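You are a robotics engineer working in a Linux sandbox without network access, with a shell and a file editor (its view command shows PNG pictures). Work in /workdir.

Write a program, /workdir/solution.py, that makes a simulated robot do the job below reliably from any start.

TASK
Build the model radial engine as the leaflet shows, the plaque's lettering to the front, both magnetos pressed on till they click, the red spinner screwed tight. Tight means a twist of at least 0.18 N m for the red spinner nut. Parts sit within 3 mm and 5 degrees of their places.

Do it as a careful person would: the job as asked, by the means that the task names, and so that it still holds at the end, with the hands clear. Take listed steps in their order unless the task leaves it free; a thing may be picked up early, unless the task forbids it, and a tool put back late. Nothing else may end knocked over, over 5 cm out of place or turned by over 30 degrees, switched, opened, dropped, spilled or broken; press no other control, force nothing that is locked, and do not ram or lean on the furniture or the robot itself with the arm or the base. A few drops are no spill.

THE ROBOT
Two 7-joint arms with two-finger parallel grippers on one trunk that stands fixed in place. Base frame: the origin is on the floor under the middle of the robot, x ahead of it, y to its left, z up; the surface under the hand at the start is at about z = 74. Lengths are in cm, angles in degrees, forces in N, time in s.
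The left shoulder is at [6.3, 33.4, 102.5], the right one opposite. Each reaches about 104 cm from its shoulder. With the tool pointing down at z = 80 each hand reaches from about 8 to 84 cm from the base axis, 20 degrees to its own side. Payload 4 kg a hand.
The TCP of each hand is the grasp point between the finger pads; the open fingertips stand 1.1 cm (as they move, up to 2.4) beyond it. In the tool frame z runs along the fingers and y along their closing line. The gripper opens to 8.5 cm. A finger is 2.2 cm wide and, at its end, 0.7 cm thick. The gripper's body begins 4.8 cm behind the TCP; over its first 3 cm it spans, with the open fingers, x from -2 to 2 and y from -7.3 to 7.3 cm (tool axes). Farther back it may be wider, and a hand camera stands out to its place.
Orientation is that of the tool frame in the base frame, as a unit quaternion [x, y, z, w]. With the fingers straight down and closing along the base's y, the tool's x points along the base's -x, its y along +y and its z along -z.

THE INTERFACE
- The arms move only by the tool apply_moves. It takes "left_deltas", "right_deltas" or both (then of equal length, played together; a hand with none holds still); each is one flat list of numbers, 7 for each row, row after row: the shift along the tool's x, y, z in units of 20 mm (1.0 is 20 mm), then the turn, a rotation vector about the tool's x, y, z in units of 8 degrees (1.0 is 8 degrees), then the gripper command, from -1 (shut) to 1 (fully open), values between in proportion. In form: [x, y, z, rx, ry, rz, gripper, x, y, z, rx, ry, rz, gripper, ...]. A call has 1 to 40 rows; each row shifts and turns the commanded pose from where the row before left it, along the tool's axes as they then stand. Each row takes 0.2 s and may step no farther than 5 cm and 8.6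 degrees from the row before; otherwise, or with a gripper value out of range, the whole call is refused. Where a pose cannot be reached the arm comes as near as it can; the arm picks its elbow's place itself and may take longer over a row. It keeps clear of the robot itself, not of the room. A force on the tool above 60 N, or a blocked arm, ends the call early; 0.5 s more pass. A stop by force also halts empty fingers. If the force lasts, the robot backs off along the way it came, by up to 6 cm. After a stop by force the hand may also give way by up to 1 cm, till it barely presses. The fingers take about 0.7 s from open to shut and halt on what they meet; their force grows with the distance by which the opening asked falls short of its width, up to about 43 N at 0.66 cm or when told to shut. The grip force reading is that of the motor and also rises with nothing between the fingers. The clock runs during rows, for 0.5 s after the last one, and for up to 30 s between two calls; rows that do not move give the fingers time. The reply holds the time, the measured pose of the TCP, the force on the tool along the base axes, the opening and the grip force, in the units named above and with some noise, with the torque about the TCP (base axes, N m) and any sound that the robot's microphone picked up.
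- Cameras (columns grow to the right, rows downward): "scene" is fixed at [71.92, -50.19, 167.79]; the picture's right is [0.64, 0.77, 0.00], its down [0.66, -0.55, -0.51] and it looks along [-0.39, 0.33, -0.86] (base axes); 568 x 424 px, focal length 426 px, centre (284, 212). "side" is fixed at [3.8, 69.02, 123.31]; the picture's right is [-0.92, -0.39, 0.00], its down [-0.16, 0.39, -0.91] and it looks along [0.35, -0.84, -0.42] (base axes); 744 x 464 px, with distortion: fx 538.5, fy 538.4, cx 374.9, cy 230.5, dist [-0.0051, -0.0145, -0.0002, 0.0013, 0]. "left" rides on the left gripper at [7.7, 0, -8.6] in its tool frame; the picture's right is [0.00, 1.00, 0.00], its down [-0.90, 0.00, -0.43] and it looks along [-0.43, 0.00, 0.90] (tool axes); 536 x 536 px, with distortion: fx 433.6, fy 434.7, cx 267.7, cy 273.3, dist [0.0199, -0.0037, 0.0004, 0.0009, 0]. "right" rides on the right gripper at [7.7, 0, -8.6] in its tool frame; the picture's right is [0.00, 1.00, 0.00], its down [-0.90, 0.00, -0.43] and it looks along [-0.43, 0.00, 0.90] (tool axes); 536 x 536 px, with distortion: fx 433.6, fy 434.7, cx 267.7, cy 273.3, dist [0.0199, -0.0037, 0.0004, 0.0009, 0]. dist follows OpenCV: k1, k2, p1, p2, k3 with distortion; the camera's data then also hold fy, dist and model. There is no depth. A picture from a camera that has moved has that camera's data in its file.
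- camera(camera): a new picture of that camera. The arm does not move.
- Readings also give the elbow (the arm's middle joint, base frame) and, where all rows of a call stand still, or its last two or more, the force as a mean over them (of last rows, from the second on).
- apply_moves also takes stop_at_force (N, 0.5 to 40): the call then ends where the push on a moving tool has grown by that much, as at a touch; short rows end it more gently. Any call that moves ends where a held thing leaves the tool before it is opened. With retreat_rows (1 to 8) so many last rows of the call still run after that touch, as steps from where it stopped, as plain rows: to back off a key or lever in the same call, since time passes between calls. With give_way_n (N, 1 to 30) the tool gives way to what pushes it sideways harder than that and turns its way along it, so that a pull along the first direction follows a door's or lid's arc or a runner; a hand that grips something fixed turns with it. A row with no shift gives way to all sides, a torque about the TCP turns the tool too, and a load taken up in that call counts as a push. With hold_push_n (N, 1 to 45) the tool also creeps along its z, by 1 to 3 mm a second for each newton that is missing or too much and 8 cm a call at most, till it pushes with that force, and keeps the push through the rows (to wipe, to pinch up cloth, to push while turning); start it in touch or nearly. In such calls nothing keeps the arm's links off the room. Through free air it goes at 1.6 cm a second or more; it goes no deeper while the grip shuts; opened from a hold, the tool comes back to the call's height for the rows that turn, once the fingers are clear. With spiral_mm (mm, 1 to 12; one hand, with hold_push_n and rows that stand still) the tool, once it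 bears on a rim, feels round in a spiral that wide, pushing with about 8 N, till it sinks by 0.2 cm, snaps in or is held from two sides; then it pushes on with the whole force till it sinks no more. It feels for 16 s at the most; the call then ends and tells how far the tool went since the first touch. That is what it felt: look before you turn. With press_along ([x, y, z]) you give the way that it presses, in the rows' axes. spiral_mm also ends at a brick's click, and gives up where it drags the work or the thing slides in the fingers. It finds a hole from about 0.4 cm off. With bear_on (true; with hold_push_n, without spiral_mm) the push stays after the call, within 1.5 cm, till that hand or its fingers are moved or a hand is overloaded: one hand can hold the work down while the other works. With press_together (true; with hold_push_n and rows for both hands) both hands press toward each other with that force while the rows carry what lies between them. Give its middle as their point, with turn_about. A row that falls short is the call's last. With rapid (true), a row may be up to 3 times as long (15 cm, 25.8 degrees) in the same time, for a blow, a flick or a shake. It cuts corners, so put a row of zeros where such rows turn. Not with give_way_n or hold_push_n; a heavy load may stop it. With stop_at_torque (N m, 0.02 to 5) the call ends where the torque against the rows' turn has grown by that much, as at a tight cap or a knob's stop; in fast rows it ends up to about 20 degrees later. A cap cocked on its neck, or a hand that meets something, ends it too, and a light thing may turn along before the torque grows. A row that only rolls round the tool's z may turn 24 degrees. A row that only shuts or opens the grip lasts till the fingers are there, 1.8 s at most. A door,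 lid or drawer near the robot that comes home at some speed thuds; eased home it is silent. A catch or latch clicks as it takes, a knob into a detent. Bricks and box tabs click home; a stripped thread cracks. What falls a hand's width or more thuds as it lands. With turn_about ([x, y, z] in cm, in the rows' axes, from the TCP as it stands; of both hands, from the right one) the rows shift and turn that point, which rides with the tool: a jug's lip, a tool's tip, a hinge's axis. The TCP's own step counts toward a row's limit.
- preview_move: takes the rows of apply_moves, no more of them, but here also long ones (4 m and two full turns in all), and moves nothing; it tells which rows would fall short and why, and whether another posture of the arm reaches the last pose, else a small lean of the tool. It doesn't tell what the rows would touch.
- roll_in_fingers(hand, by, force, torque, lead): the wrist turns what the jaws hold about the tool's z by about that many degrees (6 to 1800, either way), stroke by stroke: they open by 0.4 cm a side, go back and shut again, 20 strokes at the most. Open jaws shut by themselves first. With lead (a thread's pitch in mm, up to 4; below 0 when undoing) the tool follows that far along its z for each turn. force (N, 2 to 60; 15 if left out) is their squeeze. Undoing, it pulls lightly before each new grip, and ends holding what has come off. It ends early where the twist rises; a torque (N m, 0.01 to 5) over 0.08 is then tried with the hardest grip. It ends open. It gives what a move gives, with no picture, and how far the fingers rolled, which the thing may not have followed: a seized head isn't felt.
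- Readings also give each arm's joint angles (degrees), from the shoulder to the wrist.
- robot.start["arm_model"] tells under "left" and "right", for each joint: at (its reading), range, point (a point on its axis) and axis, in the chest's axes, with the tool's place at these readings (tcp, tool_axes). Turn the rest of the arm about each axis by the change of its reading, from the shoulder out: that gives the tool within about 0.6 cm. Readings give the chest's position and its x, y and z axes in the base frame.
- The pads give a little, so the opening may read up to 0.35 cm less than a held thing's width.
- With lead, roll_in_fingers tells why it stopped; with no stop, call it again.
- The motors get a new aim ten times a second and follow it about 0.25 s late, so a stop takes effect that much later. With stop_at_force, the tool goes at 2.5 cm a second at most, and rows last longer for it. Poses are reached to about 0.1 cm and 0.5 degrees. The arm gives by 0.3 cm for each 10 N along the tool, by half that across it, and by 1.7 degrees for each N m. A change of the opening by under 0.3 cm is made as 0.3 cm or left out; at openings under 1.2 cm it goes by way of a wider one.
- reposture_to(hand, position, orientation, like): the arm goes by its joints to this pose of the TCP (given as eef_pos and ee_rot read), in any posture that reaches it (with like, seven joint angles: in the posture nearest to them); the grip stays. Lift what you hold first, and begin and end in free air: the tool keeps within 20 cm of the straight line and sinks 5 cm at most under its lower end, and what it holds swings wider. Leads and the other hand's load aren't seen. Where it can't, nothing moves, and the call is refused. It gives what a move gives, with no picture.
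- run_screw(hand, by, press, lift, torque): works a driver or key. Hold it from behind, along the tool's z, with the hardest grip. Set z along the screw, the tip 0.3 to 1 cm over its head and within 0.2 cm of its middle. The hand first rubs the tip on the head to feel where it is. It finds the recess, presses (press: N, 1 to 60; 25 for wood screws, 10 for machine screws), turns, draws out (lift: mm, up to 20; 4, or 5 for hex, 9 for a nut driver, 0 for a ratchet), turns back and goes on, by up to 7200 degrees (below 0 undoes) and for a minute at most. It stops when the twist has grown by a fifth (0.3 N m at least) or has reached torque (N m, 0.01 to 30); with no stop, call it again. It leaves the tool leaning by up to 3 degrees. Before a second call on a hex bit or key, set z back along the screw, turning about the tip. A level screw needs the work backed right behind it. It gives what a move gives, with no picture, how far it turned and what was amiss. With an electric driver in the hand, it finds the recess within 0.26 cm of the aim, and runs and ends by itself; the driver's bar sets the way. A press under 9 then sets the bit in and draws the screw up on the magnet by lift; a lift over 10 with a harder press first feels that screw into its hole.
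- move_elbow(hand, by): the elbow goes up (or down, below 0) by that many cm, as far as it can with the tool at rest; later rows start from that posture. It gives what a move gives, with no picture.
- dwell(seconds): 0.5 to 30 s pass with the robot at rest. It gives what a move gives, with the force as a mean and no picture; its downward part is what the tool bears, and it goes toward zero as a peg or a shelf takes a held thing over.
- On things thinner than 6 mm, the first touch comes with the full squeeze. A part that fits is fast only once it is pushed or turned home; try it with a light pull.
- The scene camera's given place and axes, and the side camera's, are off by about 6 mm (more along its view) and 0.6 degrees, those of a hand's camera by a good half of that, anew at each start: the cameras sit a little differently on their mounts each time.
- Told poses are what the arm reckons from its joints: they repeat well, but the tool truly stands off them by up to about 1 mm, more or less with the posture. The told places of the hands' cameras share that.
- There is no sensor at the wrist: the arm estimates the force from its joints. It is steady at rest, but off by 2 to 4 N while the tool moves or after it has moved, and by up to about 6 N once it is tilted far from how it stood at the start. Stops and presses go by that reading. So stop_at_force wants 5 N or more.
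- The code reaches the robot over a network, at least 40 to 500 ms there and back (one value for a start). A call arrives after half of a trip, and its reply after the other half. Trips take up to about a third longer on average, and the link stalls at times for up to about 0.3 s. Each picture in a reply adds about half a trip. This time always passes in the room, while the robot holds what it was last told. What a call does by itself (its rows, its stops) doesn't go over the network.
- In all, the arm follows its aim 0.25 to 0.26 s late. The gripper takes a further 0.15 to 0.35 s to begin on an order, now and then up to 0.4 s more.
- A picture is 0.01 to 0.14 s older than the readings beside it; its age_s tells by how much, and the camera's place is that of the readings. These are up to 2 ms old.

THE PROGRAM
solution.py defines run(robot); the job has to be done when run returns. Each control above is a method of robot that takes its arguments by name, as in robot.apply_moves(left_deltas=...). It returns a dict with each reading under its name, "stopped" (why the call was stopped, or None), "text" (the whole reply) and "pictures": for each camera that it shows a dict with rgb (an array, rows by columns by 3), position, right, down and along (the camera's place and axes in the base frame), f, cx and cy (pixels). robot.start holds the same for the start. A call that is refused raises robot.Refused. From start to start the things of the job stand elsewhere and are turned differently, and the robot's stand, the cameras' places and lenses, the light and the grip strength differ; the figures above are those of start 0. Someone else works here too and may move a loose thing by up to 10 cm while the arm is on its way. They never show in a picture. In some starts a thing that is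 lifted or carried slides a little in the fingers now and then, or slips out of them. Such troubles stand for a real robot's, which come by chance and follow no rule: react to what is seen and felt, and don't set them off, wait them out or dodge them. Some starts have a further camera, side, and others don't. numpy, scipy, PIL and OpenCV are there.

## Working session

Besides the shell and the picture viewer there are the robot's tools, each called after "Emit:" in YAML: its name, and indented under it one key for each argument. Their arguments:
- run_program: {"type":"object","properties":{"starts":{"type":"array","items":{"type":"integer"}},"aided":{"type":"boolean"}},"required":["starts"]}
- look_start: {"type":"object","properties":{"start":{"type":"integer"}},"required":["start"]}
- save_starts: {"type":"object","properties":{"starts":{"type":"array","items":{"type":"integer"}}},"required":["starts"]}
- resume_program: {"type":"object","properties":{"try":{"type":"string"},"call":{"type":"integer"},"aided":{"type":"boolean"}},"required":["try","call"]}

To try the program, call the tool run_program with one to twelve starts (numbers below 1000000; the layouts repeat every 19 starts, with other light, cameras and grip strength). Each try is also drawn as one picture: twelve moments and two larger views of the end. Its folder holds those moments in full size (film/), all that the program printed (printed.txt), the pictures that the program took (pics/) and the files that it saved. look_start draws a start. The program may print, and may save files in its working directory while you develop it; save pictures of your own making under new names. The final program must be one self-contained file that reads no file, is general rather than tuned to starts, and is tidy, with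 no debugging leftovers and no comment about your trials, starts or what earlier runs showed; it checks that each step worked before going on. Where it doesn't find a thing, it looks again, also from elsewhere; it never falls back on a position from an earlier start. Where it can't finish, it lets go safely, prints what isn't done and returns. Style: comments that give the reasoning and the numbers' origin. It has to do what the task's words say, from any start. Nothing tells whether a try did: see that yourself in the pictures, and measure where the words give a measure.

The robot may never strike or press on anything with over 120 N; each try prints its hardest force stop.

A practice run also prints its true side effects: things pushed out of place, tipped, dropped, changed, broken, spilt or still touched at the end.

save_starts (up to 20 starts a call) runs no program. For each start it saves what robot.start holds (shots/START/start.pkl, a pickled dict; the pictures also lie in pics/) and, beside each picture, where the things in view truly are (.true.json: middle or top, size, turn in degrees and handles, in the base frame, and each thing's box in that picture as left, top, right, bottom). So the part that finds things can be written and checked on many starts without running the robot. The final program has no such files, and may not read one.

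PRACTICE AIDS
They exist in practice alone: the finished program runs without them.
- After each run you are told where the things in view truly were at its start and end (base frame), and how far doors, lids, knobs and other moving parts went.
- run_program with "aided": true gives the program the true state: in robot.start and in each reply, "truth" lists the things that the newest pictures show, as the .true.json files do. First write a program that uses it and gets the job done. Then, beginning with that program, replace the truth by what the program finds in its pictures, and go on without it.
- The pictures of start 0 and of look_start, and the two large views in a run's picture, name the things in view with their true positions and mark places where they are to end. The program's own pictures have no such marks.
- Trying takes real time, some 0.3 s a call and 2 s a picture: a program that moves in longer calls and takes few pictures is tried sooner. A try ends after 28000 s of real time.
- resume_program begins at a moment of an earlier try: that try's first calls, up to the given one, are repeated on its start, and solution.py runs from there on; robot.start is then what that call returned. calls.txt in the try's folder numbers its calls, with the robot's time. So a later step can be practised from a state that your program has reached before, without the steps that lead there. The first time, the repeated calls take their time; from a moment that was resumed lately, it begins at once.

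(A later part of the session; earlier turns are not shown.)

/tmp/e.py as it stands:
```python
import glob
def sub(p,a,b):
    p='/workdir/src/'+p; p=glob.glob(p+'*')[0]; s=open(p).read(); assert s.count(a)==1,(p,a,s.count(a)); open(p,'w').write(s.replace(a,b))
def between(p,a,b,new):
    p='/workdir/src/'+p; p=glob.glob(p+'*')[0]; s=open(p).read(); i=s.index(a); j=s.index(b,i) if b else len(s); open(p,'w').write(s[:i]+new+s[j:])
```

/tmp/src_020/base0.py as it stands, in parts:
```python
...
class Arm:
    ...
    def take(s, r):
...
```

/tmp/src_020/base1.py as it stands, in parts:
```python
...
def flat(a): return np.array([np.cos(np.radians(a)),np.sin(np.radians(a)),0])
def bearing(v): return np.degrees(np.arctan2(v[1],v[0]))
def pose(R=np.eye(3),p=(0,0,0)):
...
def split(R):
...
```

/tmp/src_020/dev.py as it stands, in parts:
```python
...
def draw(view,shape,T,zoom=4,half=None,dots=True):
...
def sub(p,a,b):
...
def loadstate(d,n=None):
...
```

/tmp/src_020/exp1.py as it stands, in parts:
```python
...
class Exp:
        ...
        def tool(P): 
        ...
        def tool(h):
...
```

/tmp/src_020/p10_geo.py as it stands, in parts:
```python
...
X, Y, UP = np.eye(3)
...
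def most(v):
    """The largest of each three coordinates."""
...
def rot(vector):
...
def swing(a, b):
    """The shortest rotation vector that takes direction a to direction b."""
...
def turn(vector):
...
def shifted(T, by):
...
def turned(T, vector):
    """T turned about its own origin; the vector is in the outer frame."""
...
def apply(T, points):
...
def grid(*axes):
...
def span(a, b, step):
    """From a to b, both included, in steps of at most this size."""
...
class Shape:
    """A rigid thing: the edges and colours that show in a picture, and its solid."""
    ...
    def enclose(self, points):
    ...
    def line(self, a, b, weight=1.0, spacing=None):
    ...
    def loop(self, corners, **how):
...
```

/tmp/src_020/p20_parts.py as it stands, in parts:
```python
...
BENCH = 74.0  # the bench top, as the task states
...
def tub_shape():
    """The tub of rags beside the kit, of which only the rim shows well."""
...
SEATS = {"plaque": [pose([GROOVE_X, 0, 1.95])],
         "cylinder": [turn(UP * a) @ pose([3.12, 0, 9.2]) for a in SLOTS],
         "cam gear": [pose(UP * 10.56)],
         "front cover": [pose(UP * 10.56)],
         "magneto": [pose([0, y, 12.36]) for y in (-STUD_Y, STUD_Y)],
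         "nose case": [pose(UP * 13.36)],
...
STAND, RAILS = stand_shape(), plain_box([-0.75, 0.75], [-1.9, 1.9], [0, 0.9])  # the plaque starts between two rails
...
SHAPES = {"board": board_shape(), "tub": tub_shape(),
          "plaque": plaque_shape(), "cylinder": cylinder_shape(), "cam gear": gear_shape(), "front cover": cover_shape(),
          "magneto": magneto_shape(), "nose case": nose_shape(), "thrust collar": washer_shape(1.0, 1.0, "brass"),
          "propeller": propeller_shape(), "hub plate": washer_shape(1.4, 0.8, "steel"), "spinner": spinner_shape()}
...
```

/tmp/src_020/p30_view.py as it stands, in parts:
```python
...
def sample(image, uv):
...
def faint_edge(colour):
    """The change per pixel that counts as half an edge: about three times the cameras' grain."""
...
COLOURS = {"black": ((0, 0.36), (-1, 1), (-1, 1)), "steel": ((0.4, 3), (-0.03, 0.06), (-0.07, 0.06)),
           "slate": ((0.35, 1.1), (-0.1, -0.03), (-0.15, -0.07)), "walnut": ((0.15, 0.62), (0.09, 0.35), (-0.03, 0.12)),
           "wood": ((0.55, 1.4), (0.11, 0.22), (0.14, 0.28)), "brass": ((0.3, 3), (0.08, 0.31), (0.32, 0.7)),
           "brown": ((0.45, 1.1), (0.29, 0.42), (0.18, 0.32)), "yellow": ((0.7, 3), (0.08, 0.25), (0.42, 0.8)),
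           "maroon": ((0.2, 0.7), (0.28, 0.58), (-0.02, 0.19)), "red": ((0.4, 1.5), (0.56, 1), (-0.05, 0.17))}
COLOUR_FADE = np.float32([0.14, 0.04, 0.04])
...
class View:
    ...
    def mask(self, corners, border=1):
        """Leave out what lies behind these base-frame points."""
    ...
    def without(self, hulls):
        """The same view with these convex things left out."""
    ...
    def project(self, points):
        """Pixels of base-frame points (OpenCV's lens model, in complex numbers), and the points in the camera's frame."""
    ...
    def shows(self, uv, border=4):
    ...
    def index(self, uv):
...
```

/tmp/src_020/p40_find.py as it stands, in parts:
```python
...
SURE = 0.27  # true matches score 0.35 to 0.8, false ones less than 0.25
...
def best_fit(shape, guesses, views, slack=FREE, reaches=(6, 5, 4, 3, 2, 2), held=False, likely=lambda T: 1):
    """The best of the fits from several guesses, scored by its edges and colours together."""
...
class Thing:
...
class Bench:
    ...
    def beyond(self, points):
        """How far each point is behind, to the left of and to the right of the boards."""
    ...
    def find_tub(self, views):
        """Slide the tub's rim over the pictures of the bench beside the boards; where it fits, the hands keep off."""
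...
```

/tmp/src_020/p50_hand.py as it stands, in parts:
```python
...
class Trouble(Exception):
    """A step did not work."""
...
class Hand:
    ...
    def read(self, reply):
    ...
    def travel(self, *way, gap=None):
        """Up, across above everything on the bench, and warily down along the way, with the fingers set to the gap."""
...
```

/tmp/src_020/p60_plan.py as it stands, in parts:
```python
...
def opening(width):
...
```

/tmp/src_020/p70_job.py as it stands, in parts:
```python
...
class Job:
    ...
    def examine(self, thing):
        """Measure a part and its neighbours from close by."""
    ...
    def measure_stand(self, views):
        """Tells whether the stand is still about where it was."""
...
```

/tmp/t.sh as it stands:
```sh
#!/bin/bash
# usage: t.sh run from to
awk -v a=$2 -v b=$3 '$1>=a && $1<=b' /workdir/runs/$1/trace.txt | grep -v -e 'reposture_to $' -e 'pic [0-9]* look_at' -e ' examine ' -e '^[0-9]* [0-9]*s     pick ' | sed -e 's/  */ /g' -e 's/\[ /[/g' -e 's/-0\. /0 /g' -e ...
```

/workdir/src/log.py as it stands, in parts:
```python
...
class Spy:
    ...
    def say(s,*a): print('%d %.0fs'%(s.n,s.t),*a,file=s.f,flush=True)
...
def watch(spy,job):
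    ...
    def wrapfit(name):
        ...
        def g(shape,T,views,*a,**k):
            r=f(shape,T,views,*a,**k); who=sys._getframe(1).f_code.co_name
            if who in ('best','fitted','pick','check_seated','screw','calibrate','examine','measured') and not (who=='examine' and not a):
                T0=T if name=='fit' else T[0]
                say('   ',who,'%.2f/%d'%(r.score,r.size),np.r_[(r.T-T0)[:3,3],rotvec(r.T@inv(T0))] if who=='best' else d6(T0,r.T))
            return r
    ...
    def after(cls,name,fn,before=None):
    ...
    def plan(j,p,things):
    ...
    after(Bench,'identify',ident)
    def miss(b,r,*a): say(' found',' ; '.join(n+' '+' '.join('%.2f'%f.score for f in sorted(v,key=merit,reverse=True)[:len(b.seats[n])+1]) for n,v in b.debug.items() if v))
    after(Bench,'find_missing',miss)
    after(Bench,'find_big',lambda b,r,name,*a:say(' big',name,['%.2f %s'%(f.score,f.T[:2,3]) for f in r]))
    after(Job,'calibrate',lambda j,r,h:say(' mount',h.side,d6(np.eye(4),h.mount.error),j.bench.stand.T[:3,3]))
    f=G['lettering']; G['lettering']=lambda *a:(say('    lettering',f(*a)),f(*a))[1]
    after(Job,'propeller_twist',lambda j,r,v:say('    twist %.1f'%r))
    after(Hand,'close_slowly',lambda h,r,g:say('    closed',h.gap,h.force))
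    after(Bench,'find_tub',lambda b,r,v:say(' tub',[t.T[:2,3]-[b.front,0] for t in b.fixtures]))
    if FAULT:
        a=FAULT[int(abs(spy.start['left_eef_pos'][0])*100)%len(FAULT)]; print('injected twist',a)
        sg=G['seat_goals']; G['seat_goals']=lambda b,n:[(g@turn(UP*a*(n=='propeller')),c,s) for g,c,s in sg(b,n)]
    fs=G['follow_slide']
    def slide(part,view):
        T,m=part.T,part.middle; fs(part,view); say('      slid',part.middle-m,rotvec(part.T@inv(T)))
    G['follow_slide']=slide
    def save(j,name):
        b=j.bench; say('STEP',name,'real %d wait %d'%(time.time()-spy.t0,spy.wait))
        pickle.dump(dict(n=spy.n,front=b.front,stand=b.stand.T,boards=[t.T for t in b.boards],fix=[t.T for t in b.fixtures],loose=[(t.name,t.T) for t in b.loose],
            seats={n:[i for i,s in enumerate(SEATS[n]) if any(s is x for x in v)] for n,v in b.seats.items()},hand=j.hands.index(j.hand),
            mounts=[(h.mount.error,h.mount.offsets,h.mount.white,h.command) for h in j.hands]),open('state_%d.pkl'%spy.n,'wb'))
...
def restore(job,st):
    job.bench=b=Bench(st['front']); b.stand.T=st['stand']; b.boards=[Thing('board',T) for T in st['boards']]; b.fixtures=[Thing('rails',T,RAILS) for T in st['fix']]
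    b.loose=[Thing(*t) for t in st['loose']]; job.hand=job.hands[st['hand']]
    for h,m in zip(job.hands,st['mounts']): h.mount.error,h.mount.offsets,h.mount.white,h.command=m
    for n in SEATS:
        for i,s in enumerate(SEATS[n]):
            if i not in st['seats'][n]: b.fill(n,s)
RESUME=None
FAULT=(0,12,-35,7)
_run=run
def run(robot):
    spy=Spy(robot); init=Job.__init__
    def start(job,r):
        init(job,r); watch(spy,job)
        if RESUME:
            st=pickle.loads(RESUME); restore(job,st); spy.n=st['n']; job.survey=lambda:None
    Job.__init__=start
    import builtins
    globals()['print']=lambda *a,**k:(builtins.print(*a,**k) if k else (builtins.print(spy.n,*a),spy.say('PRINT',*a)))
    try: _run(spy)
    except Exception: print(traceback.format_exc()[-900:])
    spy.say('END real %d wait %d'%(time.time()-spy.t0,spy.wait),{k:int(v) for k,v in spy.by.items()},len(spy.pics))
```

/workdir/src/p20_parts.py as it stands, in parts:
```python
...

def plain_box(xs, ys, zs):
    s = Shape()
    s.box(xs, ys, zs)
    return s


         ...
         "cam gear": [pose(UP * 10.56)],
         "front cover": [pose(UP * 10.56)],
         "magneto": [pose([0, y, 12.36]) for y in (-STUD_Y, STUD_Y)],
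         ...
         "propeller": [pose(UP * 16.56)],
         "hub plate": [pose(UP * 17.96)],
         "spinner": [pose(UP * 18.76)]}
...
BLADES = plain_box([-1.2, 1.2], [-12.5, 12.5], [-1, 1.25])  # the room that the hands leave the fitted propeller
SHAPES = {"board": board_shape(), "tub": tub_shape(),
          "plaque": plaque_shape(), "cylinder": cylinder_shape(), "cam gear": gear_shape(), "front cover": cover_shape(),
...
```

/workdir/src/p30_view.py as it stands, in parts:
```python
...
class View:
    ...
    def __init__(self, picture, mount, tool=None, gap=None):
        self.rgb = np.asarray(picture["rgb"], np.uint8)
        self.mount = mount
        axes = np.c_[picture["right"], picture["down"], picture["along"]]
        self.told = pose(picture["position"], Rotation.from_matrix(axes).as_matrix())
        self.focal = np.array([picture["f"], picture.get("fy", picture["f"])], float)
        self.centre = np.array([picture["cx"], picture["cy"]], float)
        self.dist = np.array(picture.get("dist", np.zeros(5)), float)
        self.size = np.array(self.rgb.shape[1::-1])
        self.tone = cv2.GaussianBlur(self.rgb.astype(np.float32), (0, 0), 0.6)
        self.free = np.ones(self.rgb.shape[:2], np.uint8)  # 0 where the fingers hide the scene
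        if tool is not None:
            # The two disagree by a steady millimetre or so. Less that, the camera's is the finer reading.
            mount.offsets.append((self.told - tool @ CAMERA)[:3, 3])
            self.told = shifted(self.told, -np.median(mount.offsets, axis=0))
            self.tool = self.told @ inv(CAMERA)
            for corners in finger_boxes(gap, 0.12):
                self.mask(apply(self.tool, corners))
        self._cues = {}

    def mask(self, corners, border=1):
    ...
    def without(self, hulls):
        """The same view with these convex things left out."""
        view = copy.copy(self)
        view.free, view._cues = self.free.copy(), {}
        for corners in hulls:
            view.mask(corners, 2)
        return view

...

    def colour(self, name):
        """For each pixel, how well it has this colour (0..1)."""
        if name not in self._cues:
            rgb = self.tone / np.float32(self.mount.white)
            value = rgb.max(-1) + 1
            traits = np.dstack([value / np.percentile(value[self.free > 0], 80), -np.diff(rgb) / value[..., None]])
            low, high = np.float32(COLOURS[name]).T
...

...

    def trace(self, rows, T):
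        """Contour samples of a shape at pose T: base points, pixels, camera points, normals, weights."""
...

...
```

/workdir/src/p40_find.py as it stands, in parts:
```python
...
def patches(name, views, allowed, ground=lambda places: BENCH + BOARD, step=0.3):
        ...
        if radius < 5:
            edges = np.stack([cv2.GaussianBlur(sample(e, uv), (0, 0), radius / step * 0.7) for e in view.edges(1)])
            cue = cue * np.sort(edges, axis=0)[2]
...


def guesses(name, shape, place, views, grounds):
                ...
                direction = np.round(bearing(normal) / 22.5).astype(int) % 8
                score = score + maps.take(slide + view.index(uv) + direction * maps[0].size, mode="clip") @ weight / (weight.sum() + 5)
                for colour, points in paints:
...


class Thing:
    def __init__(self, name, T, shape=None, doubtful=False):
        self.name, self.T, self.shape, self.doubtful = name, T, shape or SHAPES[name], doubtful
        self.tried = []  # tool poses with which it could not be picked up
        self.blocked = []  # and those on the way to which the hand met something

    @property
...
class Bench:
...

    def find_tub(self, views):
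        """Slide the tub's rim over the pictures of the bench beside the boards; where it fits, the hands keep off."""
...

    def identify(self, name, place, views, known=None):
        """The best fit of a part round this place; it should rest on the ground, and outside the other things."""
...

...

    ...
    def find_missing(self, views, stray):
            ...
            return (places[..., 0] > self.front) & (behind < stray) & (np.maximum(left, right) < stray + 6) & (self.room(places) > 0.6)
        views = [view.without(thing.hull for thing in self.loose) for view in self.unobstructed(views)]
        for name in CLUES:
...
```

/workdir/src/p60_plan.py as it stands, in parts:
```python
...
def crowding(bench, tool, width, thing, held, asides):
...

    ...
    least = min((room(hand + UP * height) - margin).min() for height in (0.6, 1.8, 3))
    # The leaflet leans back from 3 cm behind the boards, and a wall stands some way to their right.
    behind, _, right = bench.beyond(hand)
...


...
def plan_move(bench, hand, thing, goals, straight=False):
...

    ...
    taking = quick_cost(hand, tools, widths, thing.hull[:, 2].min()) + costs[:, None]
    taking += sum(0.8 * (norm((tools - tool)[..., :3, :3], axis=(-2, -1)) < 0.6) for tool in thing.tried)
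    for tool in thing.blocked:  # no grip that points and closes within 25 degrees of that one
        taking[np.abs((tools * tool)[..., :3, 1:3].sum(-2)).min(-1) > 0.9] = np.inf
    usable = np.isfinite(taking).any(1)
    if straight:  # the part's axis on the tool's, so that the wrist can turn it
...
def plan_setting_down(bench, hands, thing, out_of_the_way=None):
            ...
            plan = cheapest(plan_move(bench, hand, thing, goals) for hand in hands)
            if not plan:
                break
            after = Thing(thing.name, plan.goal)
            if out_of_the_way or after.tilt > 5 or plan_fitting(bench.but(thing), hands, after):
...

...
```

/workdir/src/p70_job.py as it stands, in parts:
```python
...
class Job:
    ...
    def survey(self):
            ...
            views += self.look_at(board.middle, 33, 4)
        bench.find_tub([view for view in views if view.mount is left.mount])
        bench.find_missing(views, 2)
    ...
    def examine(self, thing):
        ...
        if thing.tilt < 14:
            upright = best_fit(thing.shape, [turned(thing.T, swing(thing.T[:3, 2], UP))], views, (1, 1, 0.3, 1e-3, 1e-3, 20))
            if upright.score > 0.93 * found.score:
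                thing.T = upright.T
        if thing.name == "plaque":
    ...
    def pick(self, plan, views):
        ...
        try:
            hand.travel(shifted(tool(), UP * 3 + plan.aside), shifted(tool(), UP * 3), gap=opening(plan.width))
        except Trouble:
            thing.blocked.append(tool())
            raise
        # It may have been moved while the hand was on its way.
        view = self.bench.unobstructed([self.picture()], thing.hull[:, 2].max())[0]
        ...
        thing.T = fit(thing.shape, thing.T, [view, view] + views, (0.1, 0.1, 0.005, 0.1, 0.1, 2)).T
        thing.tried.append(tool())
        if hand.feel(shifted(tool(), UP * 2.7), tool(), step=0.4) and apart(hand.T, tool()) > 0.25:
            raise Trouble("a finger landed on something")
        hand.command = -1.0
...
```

View /workdir/v/a.png

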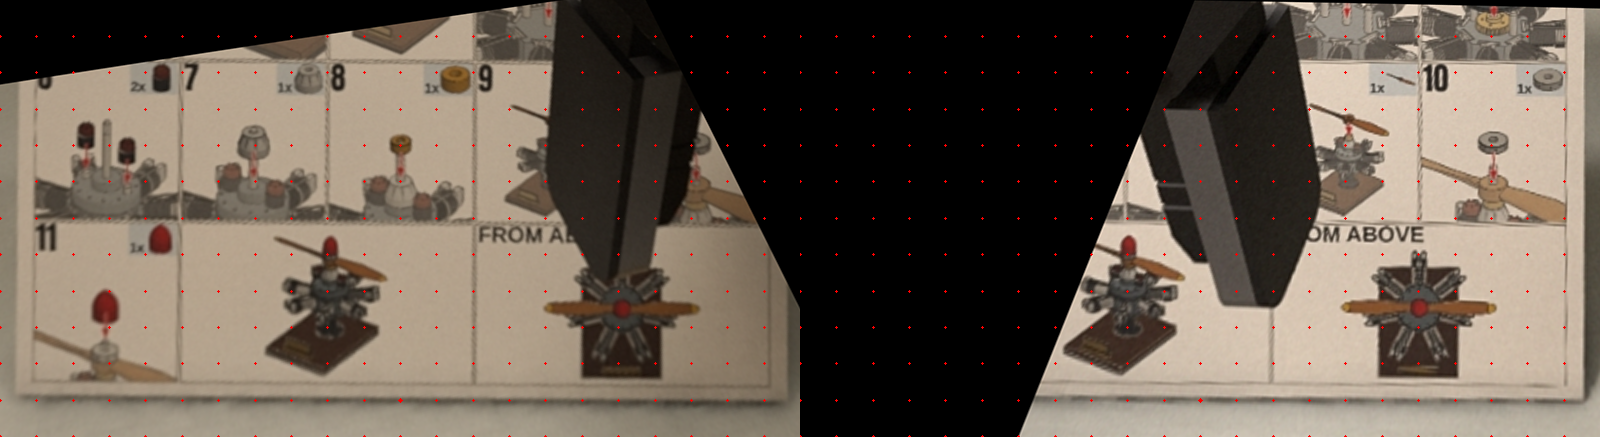

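```bash
cd /workdir; cat > /tmp/m.py <<'E'
exec(open('/tmp/e.py').read())
sub('p20','''def plain_box''','''def leaflet_shape():
    """An A3 sheet that leans back by 30 degrees from the y axis, with the printed lines between its steps."""
    s, sheet = Shape(1.0), turn(Y * 30)
    corners = apply(sheet, [(0, -21, 0), (0, 21, 0), (0, 21, 29.7), (0, -21, 29.7)])
    s.loop(corners)
    for ends in [grid([0], [-20, 20], [z]) for z in (9.7, 18.6)] + [grid([0], [y], [1, 27]) for y in (-4, 12.1)]:
        s.line(*apply(sheet, ends), 0.5)
    s.enclose(corners)
    s.solids.append(lambda p: np.maximum(most(np.abs(p - s.middle) - s.half), -p @ sheet[:3, 0]) - 0.3)
    return s


def plain_box''')
sub('p20','''"tub": tub_shape(),''','''"tub": tub_shape(), "leaflet": leaflet_shape(),''')
between('p40','    def find_tub','    def identify','''    def find_fixture(self, name, places, yaws, views):
        """Slide the thing's lines over the pictures, at these places and turns. Where it fits, the hands keep off."""
        shape, scores = SHAPES[name], []
        for yaw in yaws:
            points, runs = np.split(shape.edges[::3, :6], 2, axis=1) @ rot(UP * -yaw)
            points, score, count = places[:, None] + points, 0, 20
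            for view in views:
                uv, maps = view.project(points)[0], view.edges(4)
                direction = np.round(bearing(view.project(points + 0.1 * runs)[0] - uv) / 22.5 + 4).astype(int) % 8
                worth = maps.take(view.index(uv) + direction * maps[0].size, mode="clip") / 255
                score, count = score + (worth * view.shows(uv)).sum(1), count + view.shows(uv).sum(1)
            scores.append((score - 0.35 * count) / np.sqrt(count))  # by chance, a sample is worth less than 0.35
        best = zip(*np.unravel_index(np.argsort(scores, axis=None)[-12:], np.shape(scores)))
        found = max((fit(shape, pose(places[k], rot(UP * yaws[i])), views, (1, 1, 0.02, 1e-3, 1e-3, 2), (7, 5, 4, 3, 2))
                     for i, k in best), key=merit)
        if found.score > SURE:
            self.fixtures.append(Thing(name, found.T))

    def find_fixtures(self, views):
        """The tub stands at the back, to the left of the boards, and the leaflet behind them."""
        places = grid(self.front + np.arange(30, 60, 0.7), np.arange(-30, 85, 0.7), [BENCH])
        behind, left, right = self.beyond(places)
        self.find_fixture("tub", places[np.abs(left - 19) < 7], [0], views)
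        self.find_fixture("leaflet", places[(np.abs(behind - 7) < 7) & (np.abs(left - right) < 20)], span(-14, 14, 2), views)

''')
sub('p40','''mode="clip") @ weight / (weight.sum() + 5)''','''mode="clip") @ weight / (weight.sum() + 5) / 255''')
sub('p40','''        self.tried = []  # tool poses with which it could not be picked up
        self.blocked = []  # and those on the way to which the hand met something
''','''        self.tried = []  # tool poses with which it could not be picked up
''')
sub('p40','''view.without(thing.hull for thing in self.loose)''','''view.without(thing.hull for thing in self.loose + self.fixtures if thing.name != "rails")''')
sub('p40','cv2.GaussianBlur(sample(e, uv), ','cv2.GaussianBlur(sample(e, uv) / np.float32(255), ')
between('p60','    taking += sum(0.8','    usable =','''    # A try counts against all grips that point and close within 25 degrees of it, and two rule them out.
    failures = sum(np.abs((tools * tool)[..., :3, 1:3].sum(-2)).min(-1) > 0.9 for tool in thing.tried)
    taking += np.where(failures > 1, np.inf, 0.8 * failures)
''')
between('p60','    # The leaflet leans back','    load = ','''    risk = max(bench.beyond(hand)[2].max() - 12, 0)  # a wall stands some way to the right of the boards
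''')
between('p70','''        try:
            hand.travel(shifted(tool(), UP * 3 + plan.aside)''','        # It may have been moved while','''        thing.tried.append(tool())
        hand.travel(shifted(tool(), UP * 3 + plan.aside), shifted(tool(), UP * 3), gap=opening(plan.width))
''')
sub('p70','''        thing.tried.append(tool())
        if hand.feel''','''        if hand.feel''')
sub('p70','''        if not plan:
            raise Trouble("no way to grip it")''','''        if not plan:
            thing.tried.clear()
            raise Trouble("no way to grip it")''')
sub('p70','bench.find_tub([view for view in views if view.mount is left.mount])','bench.find_fixtures(views[:8])')
sub('p30','''                self.mask(apply(self.tool, corners))
        self._cues = {}
''','''                self.mask(apply(self.tool, corners))
''')
sub('p30','view.free, view._cues = self.free.copy(), {}','view.free = self.free.copy()')
between('p30','    def colour(self','    def trace','''    @functools.lru_cache(60)
    def colour(self, name):
        """For each pixel, how well it has this colour (0..1)."""
        rgb = self.tone / np.float32(self.mount.white)
        value = rgb.max(-1) + 1
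        traits = np.dstack([value / np.percentile(value[self.free > 0], 80), -np.diff(rgb) / value[..., None]])
        low, high = np.float32(COLOURS[name]).T
        return np.clip(1 - (np.maximum(low - traits, traits - high) / COLOUR_FADE).max(-1), 0, 1) * self.free

    @functools.lru_cache(70)
    def edges(self, reach):
        """For 8 directions of the normal and each pixel, the worth (0..255) of the best such edge within reach (px)."""
        du, dv = (cv2.Sobel(self.tone, cv2.CV_32F, *order, scale=1 / 8) for order in ((1, 0), (0, 1)))
        change = [((du * c + dv * s) ** 2).sum(-1) for c, s, _ in np.float32(flat(np.arange(8) * 22.5))]
        disc, faint = cv2.getStructuringElement(cv2.MORPH_ELLIPSE, (2 * reach + 1,) * 2), faint_edge(self.tone) ** 2
        worth = [np.uint8(255 * change[k] / (change[k] + 10 * change[k - 4] + faint)) for k in range(8)]
        return np.stack([cv2.blur(cv2.dilate(w * self.free, disc), (reach | 1,) * 2) for w in worth])

''')
sub('log',"""    after(Bench,'find_tub',lambda b,r,v:say(' tub',[t.T[:2,3]-[b.front,0] for t in b.fixtures]))""","""    after(Bench,'find_fixtures',lambda b,r,v:say(' fixtures',[(t.name,t.T[:2,3]-[b.front,0]) for t in b.fixtures]))""")
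sub('log',"fix=[t.T for t in b.fixtures]","fix=[(t.name,t.T) for t in b.fixtures]")
sub('log',"b.fixtures=[Thing('rails',T,RAILS) for T in st['fix']]","b.fixtures=[Thing(n,T,SHAPES.get(n,RAILS)) for n,T in (f if len(f)==2 else ('rails' if f[2,3]>74.3 else 'tub',f) for f in st['fix'])]")
sub('log',"len(spy.pics))\n","len(spy.pics),'rss',__import__('resource').getrusage(0).ru_maxrss//1000)\n")
E
python3 /tmp/m.py; cat > /tmp/a.py <<'E'
exec(open('/workdir/src/dev.py').read())
_f=fit
def fit(*a,**k):
    r=_f(*a,**k); S.append(r); return r
for r in sys.argv[1:]:
    L,job=loadstate('/workdir/runs/'+r); b=job.bench; b.fixtures=[]; t0=time.time(); S=[]
    b.find_fixtures([L[k]['view'] for k in range(8)])
    print(r,'%.0fs'%(time.time()-t0),[(t.name,round(t.T[0,3]-b.front,1),np.round(b.beyond(t.T[:3,3]),1),round(bearing(t.T[:3,0]))) for t in b.fixtures],['%.2f/%d'%(f.score,f.size) for s in (S[:12],S[12:]) for f in (max(s,key=merit),min(s,key=merit))],flush=True)
E
export OMP_NUM_THREADS=1; (python3 /tmp/a.py 019_start5{2,3,4} 020_start{67,73,85} 017_start{19,39} > /tmp/o1 2>&1 & python3 /tmp/a.py 018_start4{2,3,4,5,6} 017_start4{0,1} > /tmp/o2 2>&1; wait); cat /tmp/o1 /tmp/o2 | sed 's/np.float64//g;s/array//g'; for r in runs/01[89]_* runs/020*; do grep -m2 'check_seated 0' $r/trace.txt | tr '\n' ' ' | sed 's/  */ /g;s/check_seated//g' | grep . | sed "s|^|${r:5} |"; done
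```

```text
019_start52 2s [('tub', (48.7), ([ 13.3,  16.5, -93.7]), 0)] ['0.74/71', '0.41/79', '0.00/10', '0.00/10']
019_start53 2s [('tub', (48.9), ([ 13.7,  16.7, -93.5]), 0)] ['0.64/77', '0.21/63', '0.00/10', '0.00/10']
019_start54 2s [('tub', (48.8), ([ 10.3,  16.6, -95.9]), 0)] ['0.67/179', '0.13/241', '0.00/10', '0.00/10']
020_start67 2s [('tub', (47.0), ([ 12.1,  12.9, -89.8]), 0)] ['0.50/84', '0.19/70', '0.00/10', '0.00/10']
020_start73 2s [('tub', (48.5), ([ 10.1,  16. , -95.6]), 0)] ['0.53/179', '0.16/221', '0.00/10', '0.00/10']
020_start85 2s [('tub', (48.8), ([ 10.8,  17.1, -95.2]), 0)] ['0.57/78', '0.12/78', '0.00/10', '0.00/10']
017_start19 2s [('tub', (48.7), ([ 12.1,  17.4, -94. ]), 0)] ['0.66/180', '0.16/220', '0.00/10', '0.00/10']
017_start39 2s [('tub', (48.8), ([ 12.6,  16.8, -95.2]), 0)] ['0.55/133', '0.15/132', '0.00/10', '0.00/10']
018_start42 2s [('tub', (48.6), ([ 13.7,  17.1, -94. ]), 0)] ['0.72/96', '0.21/114', '0.00/10', '0.00/10']
018_start43 2s [('tub', (48.0), ([ 12.3,  16.6, -96.8]), 1)] ['0.54/52', '0.22/52', '0.00/10', '0.00/10']
018_start44 2s [('tub', (48.5), ([ 13.6,  17.1, -94.1]), 0)] ['0.68/117', '0.24/153', '0.00/10', '0.00/10']
018_start45 2s [('tub', (48.1), ([ 13.2,  17. , -94.1]), 0)] ['0.59/93', '0.21/108', '0.00/10', '0.00/10']
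018_start46 2s [('tub', (48.6), ([ 13.7,  17.2, -94. ]), 0)] ['0.59/145', '0.21/161', '0.00/10', '0.00/10']
017_start40 2s [('tub', (48.5), ([ 12.9,  17.1, -95.1]), 0)] ['0.67/82', '0.20/92', '0.00/10', '0.00/10']
017_start41 2s [('tub', (48.9), ([ 12.9,  16.7, -93.9]), 0)] ['0.71/84', '0.34/81', '0.00/10', '0.00/10']
018_start42 102 283s  0.32/332 [-0.03 0.13 0.01 2.48 3.57 0.61] 
018_start43 103 269s  0.41/331 [-0.04 -0.04 -0.12 -0.28 0.91 0.1 ] 130 337s  0.34/57 [-0.01 0.01 0. -0.04 -0.01 -0.03] 
018_start44 105 277s  0.44/321 [-0.06 0.02 -0.09 -0.29 0.82 -0.08] 133 358s  0.05/308 [-0.03 -0.01 0. -0.03 -0. 0.76] 
018_start45 107 265s  0.23/323 [-0.02 0.01 -0.09 1.09 1.46 5.21] 
018_start46 262 784s  0.53/340 [ 0.02 -0.02 -0.07 -0.64 0.34 0.14] 289 870s  0.46/128 [ 0.01 0.01 -0. 0.02 0.19 0.19] 
019_start52 129 318s  0.60/300 [ 0.01 0.03 -0.01 -0.08 0.06 -0.33] 129 318s  0.61/303 [-0.04 0.02 -0.02 -0.35 1.03 -0.56] 
019_start53 105 301s  0.64/306 [-0.03 0.03 -0.05 -0.22 -0. -0.07] 105 301s  0.63/304 [-0.1 0.01 -0.06 -0.76 1.45 -0.09] 
019_start54 105 278s  0.59/303 [-0.02 -0.02 -0.07 0.06 -0.13 -0.06] 105 278s  0.59/303 [ 0. -0.01 -0.08 0.14 -0.61 -0.05] 
020_start67 110 259s  0.60/303 [-0.02 -0. -0.09 0.09 0.06 -0.19] 110 259s  0.60/304 [-0.05 0.01 -0.11 0.74 0.82 -0.28] 
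020_start73 105 260s  0.43/310 [ 0.07 -0. 0.04 -0.08 0.23 -0.03] 105 260s  0.65/319 [-0.06 0.01 -0.09 0.17 4.74 0.14] 
020_start85 104 274s  0.45/305 [-0.01 0.02 -0.11 0.07 -0.18 0.19] 104 274s  0.48/316 [-0.02 0.05 -0.1 0.81 -0.71 0.71] 
```

```bash
cd /workdir; cat > /tmp/m.py <<'E'
exec(open('/tmp/e.py').read())
sub('p20','-p @ sheet[:3, 0]) - 0.3)','-p @ sheet[:3, 0]))')
sub('p70','bench.find_fixtures(views[:8])','bench.find_fixtures(views)')
E
python3 /tmp/m.py; sed -i 's/range(8)/range(24)/' /tmp/a.py; export OMP_NUM_THREADS=1; (python3 /tmp/a.py 019_start5{2,3,4} 020_start{67,73,85} 017_start{19,39} > /tmp/o1 2>&1 & python3 /tmp/a.py 018_start4{2,3,4,5,6} 017_start4{0,1} > /tmp/o2 2>&1; wait); cat /tmp/o1 /tmp/o2 | sed 's/np.float64//g;s/array//g;s/[(),]//g;s/  */ /g'; for r in runs/01[89]_* runs/020*; do grep -m1 -A1 'identify' $r/trace.txt | tr '\n' ' ' | sed 's/  */ /g' | grep . | sed "s|^|${r:5} |" | cut -c1-110; done
cat > /tmp/b.py <<'E'
exec(open('/workdir/src/dev.py').read())
L,job=loadstate('/workdir/runs/020_start73',100); b=job.bench
rows=[]
for lo,hi in ((96,105),(135,143)):
    ls=[l for l in L if lo<=l['n']<=hi]; vs=[l['view'] for l in ls]; b.stand.T=np.array(ls[0]['stand']); job.measure_stand(vs)
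    home=b.stand.T@SEATS['plaque'][0]
    rows.append(np.hstack([draw(v,SHAPES['plaque'],home,500) for v in vs]))
cv2.imwrite('/workdir/v/a.png',np.vstack(rows)[:,:,::-1])
E
python3 /tmp/b.py
```

```text
019_start52 7s ['tub' 48.7 [ 13.3 16.5 -93.7] 0 'leaflet' 41.7 [ 6.3 -34.1 -43.2] -6] ['0.74/71' '0.41/79' '0.53/772' '0.24/752']
019_start53 7s ['tub' 48.9 [ 13.7 16.7 -93.5] 0] ['0.64/77' '0.21/63' '0.23/599' '0.15/557']
019_start54 7s ['tub' 48.8 [ 10.3 16.6 -95.9] 0 'leaflet' 43.4 [ 4.9 -33.7 -45.7] -1] ['0.66/184' '0.17/181' '0.43/562' '0.22/543']
020_start67 7s ['tub' 48.1 [ 13.3 16.9 -93.9] 1 'leaflet' 42.6 [ 7.8 -39.4 -37.5] -6] ['0.54/54' '0.24/50' '0.40/559' '0.20/550']
020_start73 7s ['tub' 48.5 [ 10.1 16. -95.6] 0 'leaflet' 43.0 [ 4.6 -33.8 -45.8] -1] ['0.52/188' '0.17/239' '0.39/575' '0.18/545']
020_start85 7s ['tub' 48.8 [ 10.8 16.8 -95. ] 0 'leaflet' 42.7 [ 4.7 -35. -43.2] -1] ['0.54/84' '0.12/78' '0.44/444' '0.24/431']
017_start19 7s ['tub' 48.7 [ 12.1 17.4 -94. ] 0 'leaflet' 44.1 [ 7.5 -42.3 -34.3] 8] ['0.66/183' '0.16/231' '0.51/359' '0.23/334']
017_start39 7s ['tub' 48.8 [ 12.6 16.8 -95.2] 0 'leaflet' 39.9 [ 3.8 -40.4 -37.9] -5] ['0.54/139' '0.15/137' '0.47/627' '0.24/560']
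018_start42 7s ['tub' 48.6 [ 13.7 17.1 -94. ] 0 'leaflet' 39.1 [ 4.2 -31.2 -45.7] 1] ['0.71/104' '0.18/147' '0.43/366' '0.25/363']
018_start43 6s ['tub' 48.2 [ 12.5 16.7 -96.9] 0 'leaflet' 44.1 [ 8.4 -36.7 -43.5] -1] ['0.57/51' '0.22/52' '0.46/352' '0.32/311']
018_start44 7s ['tub' 48.5 [ 13.6 17.1 -94.1] 0 'leaflet' 42.2 [ 7.3 -31. -46. ] -4] ['0.67/122' '0.23/109' '0.42/455' '0.23/448']
018_start45 7s ['tub' 48.1 [ 13.2 17. -94.1] 0 'leaflet' 42.6 [ 7.6 -36.2 -41. ] -1] ['0.60/98' '0.19/133' '0.49/475' '0.23/462']
018_start46 6s ['tub' 48.6 [ 13.7 17.2 -94. ] 0 'leaflet' 41.8 [ 7. -36.2 -40.6] 10] ['0.59/148' '0.22/167' '0.49/401' '0.21/379']
017_start40 7s ['tub' 48.5 [ 12.9 17.1 -95.1] 0 'leaflet' 44.4 [ 8.8 -32.4 -45.6] -6] ['0.67/82' '0.20/76' '0.49/328' '0.32/326']
017_start41 6s ['tub' 48.9 [ 12.9 16.7 -93.9] 0 'leaflet' 45.2 [ 9.2 -34.1 -43.1] 14] ['0.70/89' '0.34/87' '0.43/421' '0.19/399']
018_start42 76 207s identify 0.46/434 [-0.01 0.04 0.04] tilt 1 h 0.10 76 207s examine 0.44/434 [-0.07 0. 0.01 
018_start43 78 202s identify 0.45/439 [-0.02 0.02 -0.07] tilt 0 h -0.06 78 202s examine 0.45/439 [ 0. 0.01 0. 
018_start44 78 202s identify 0.46/439 [-0. 0.07 0.03] tilt 1 h 0.06 78 202s examine 0.44/439 [ 0.06 -0.01 0.07
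018_start45 77 190s identify 0.47/438 [ 0.19 -0.11 -0.03] tilt 0 h -0.13 77 190s examine 0.46/437 [-0.04 -0.01
018_start46 79 217s identify 0.41/439 [-0.03 -0.05 -0.1 ] tilt 1 h -0.20 79 217s examine 0.42/439 [-0.04 0. -0
019_start52 103 241s identify 0.53/411 [-0.12 0. 0.05] tilt 1 h -0.14 103 241s examine 0.52/411 [ 0.07 -0.02 0
019_start53 79 215s identify 0.47/414 [0.03 0. 0.02] tilt 1 h -0.04 79 215s examine 0.44/414 [-0.04 0.04 0.02 
019_start54 79 205s identify 0.73/399 [-0.06 0.11 -0. ] tilt 0 h 0.01 79 205s examine 0.72/398 [ 0.02 -0. 0. 0
020_start67 77 169s identify 0.51/415 [0.01 0.04 0.03] tilt 0 h -0.01 77 169s examine 0.51/415 [ 0.03 -0. 0. 0
020_start73 79 184s identify 0.60/412 [0.05 0.2 0.11] tilt 4 h 0.01 79 184s examine 0.25/398 [-0.07 0.02 0. 0.
020_start85 78 190s identify 0.47/409 [-0.02 0.03 0.07] tilt 1 h -0.06 78 190s examine 0.45/409 [ 0.09 0.01 0.
```

View /workdir/v/a.png

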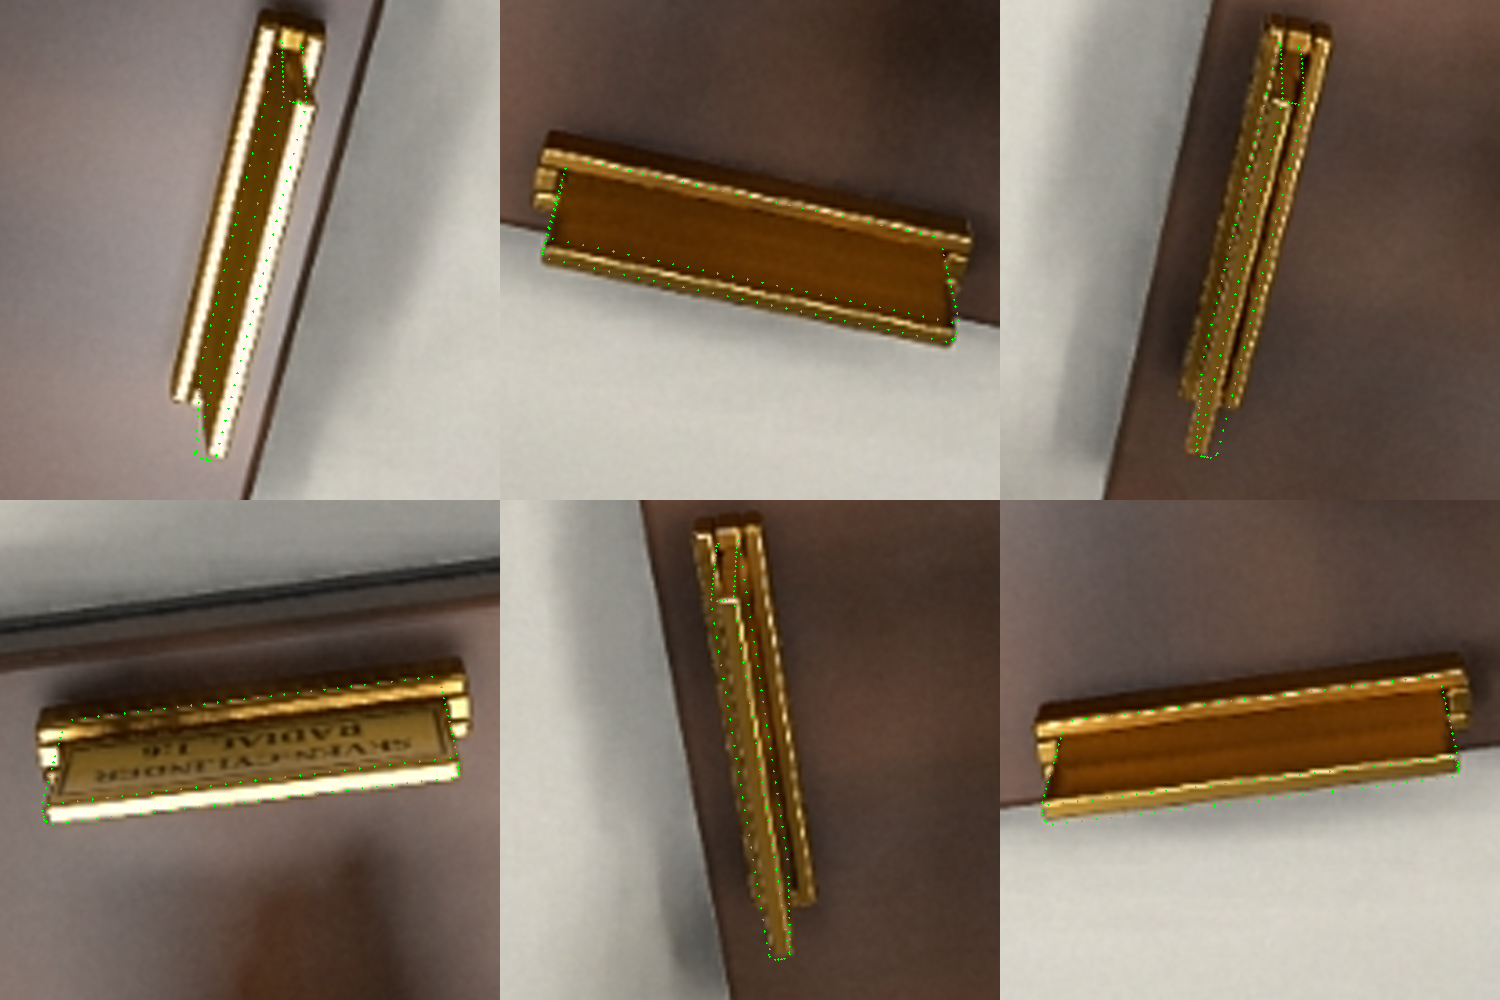

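```bash
cd /workdir; cat > /tmp/m.py <<'E'
exec(open('/tmp/e.py').read())
sub('p70','''            upright = best_fit(thing.shape, [turned(thing.T, swing(thing.T[:3, 2], UP))], views, (1, 1, 0.3, 1e-3, 1e-3, 20))
            if upright.score > 0.93 * found.score:
''','''            axis = thing.T[:3, 2]
            righted = [shifted(turned(thing.T, swing(axis, UP)), (axis - UP) * k * thing.shape.half[2]) for k in range(3)]
            upright = best_fit(thing.shape, righted, views, (1, 1, 0.3, 1e-3, 1e-3, 20))
            if upright.score > (0.8 if thing.tilt < 6 else 0.93) * found.score:
''')
E
python3 /tmp/m.py; cat > /tmp/b.py <<'E'
exec(open('/workdir/src/dev.py').read())
L,job=loadstate('/workdir/runs/020_start73'); b=job.bench
t=[t for t in b.loose if t.name=='plaque'][0]; vs=[l['view'] for l in L if 69<=l['n']<=79]
job.look_at=lambda *a:vs; job.examine(t); print(t.middle,t.tilt)
L,job=loadstate('/workdir/runs/019_start53'); b=job.bench; b.fixtures=[]
places = grid(b.front + np.arange(30, 60, 0.7), np.arange(-30, 85, 0.7), [BENCH]); behind,left,right=b.beyond(places)
b.find_fixture('leaflet',places[(np.abs(behind-7)<9)&(np.abs(left-right)<36)],span(-24,24,2),[L[k]['view'] for k in range(24)])
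print([(t.name,round(t.T[0,3]-b.front,1),np.round(b.beyond(t.T[:3,3]),1),round(bearing(t.T[:3,0]))) for t in b.fixtures])
L,job=loadstate('/workdir/runs/020_start85',530); b=job.bench
t=[t for t in b.loose if t.name=='hub plate'][0]; vs=[l['view'] for l in L if 529<=l['n']<=538]
job.look_at=lambda *a:vs[:2]; job.examine(t); print(t.middle,t.tilt)
ims=[draw(v,t.shape,t.T,400) for v in vs]
l=[l for l in L if l['n']==543][0]; ims.append(draw(l['view'],t.shape,l['view'].tool@np.array(l['carried'][1]),400))
L,job=loadstate('/workdir/runs/020_start73',430); b=job.bench
t=[t for t in b.loose if t.name=='front cover'][0]; ls=[l for l in L if 420<=l['n']<=437]; vs=[l['view'] for l in ls]; print([(l['n'],l['tag']) for l in ls])
job.look_at=lambda *a:vs[-5:-3]; job.examine(t); print(t.middle,t.tilt)
ims+=[draw(v,t.shape,t.T,400) for v in vs[-4:-2]]+[draw(l['view'],t.shape,l['view'].tool@np.array(l['carried'][1]),400) for l in ls[-2:]]
sheet(ims,4,'/workdir/v/a.png')
E
OMP_NUM_THREADS=1 python3 /tmp/b.py; /tmp/t.sh 020_start73 420 437 130 | grep -v pic
```

```text
[47.274  9.858 76.287] 1.715527867419799e-06
[('leaflet', np.float64(42.6), array([  7.4, -25.6, -51.2]), -13)]
[ 50.785 -18.519  74.847] 10.709654251725064
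[(421, 'look_at/examine'), (423, 'look_at/examine'), (427, 'pick/step'), (434, 'overview/bring'), (437, 'insert/fit_on')]
[ 44.412 -29.231  76.277] 3.4529113961302553e-06
423 identify 0.69/639 [-0.02 0 0.03] tilt 0 h -0.04
423 plan front cover [44.41 -29.23 76.28] tilt 0 right c1.6 w7.2 lean 29>29 held [-0.58 0 2.06] seat [0. 0.]
434 best 0.23/284 [-0.37 0.02 0.48 0.04 0.07 -0.09]
434 best 0.35/303 [0.1 0.01 0.34 -0.42 30.62 1.01]
434 slid [-0.07 0.02 -0.04] [-0.19 6.38 1.02]
434 fitted 0.64/487 [-0.05 0.04 0 0 0 0.08]
437 best 0.48/301 [-0.17 -0.01 0.37 -0.21 0.01 0.16]
437 best 0.36/301 [0.09 -0.01 0.2 -0.27 23.74 0.18]
437 slid [-0.01 -0.01 0 ] [0 0 -0.]
437 fitted 0.60/684 [0 0 -0.01 0 0 -0.22]
```

View /workdir/v/a.png

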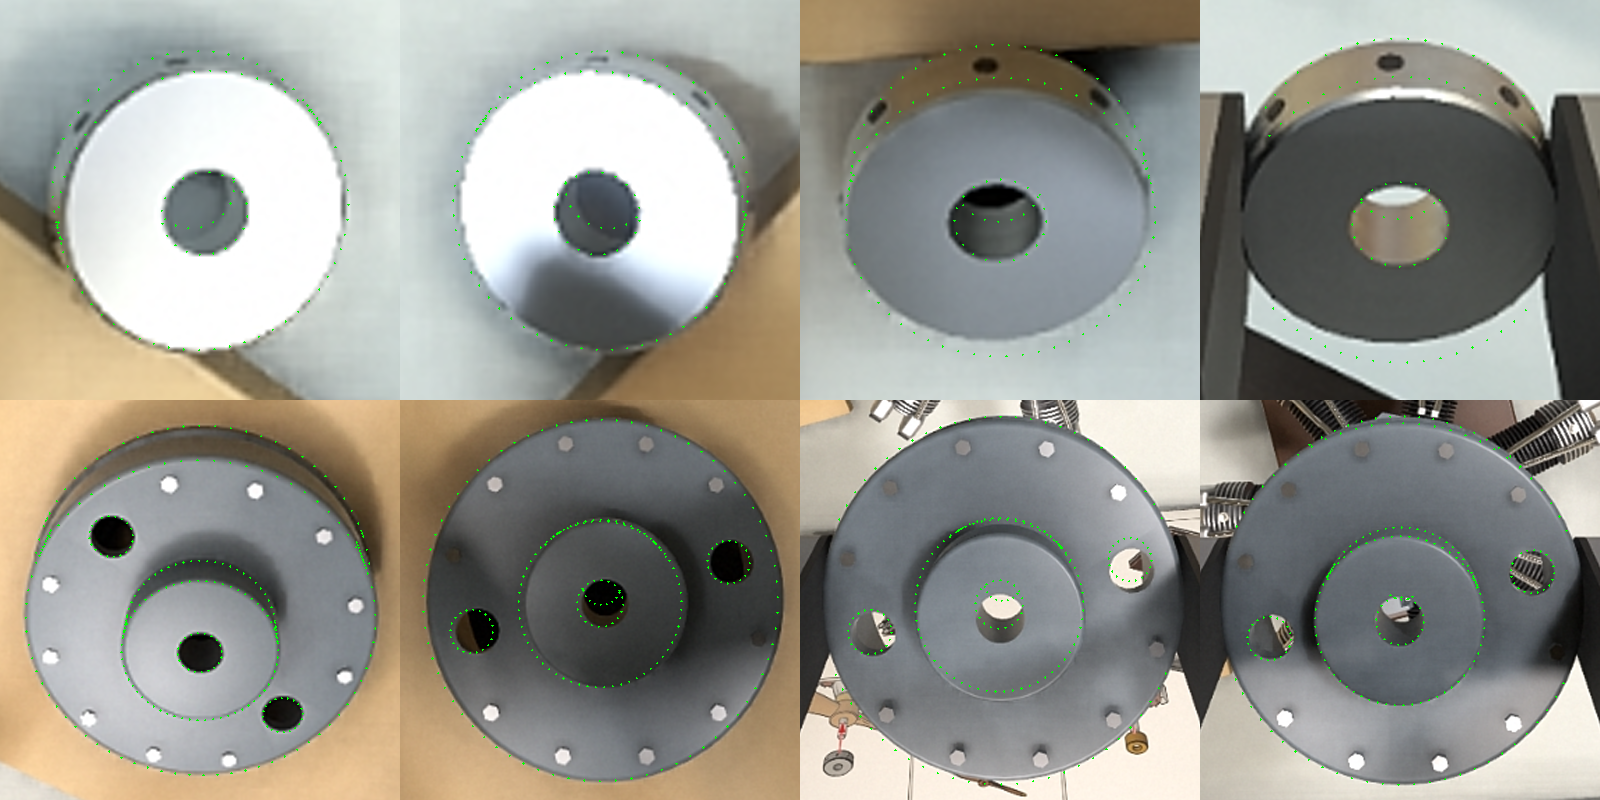

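```bash
cd /workdir; sed -i 's/@functools.lru_cache(60)/@functools.lru_cache(30)/; s/@functools.lru_cache(70)/@functools.lru_cache(45)/' src/p30_view.py; sed -i 's/FAULT=(0,12,-35,7)/FAULT=(0,12,0,-5)/' src/log.py; sed -i "s/if t.name in('cylinder','front cover','spinner')/if t.name in('front cover',)/" /tmp/b.py; python3 /tmp/b.py | tail -6; ./build.sh src/log.py; rm -rf /tmp/src_021; cp -r src /tmp/src_021
```

```text
missing 460 405 79s
17 17 0.071737479916765
CacheInfo(hits=72080, misses=83, maxsize=45, currsize=45) CacheInfo(hits=141033, misses=214, maxsize=30, currsize=30)
plan front cover 460 412 81s
[ 50.773 -18.534  74.84 ] 12.685254732761864
examine 460 433 82s
```

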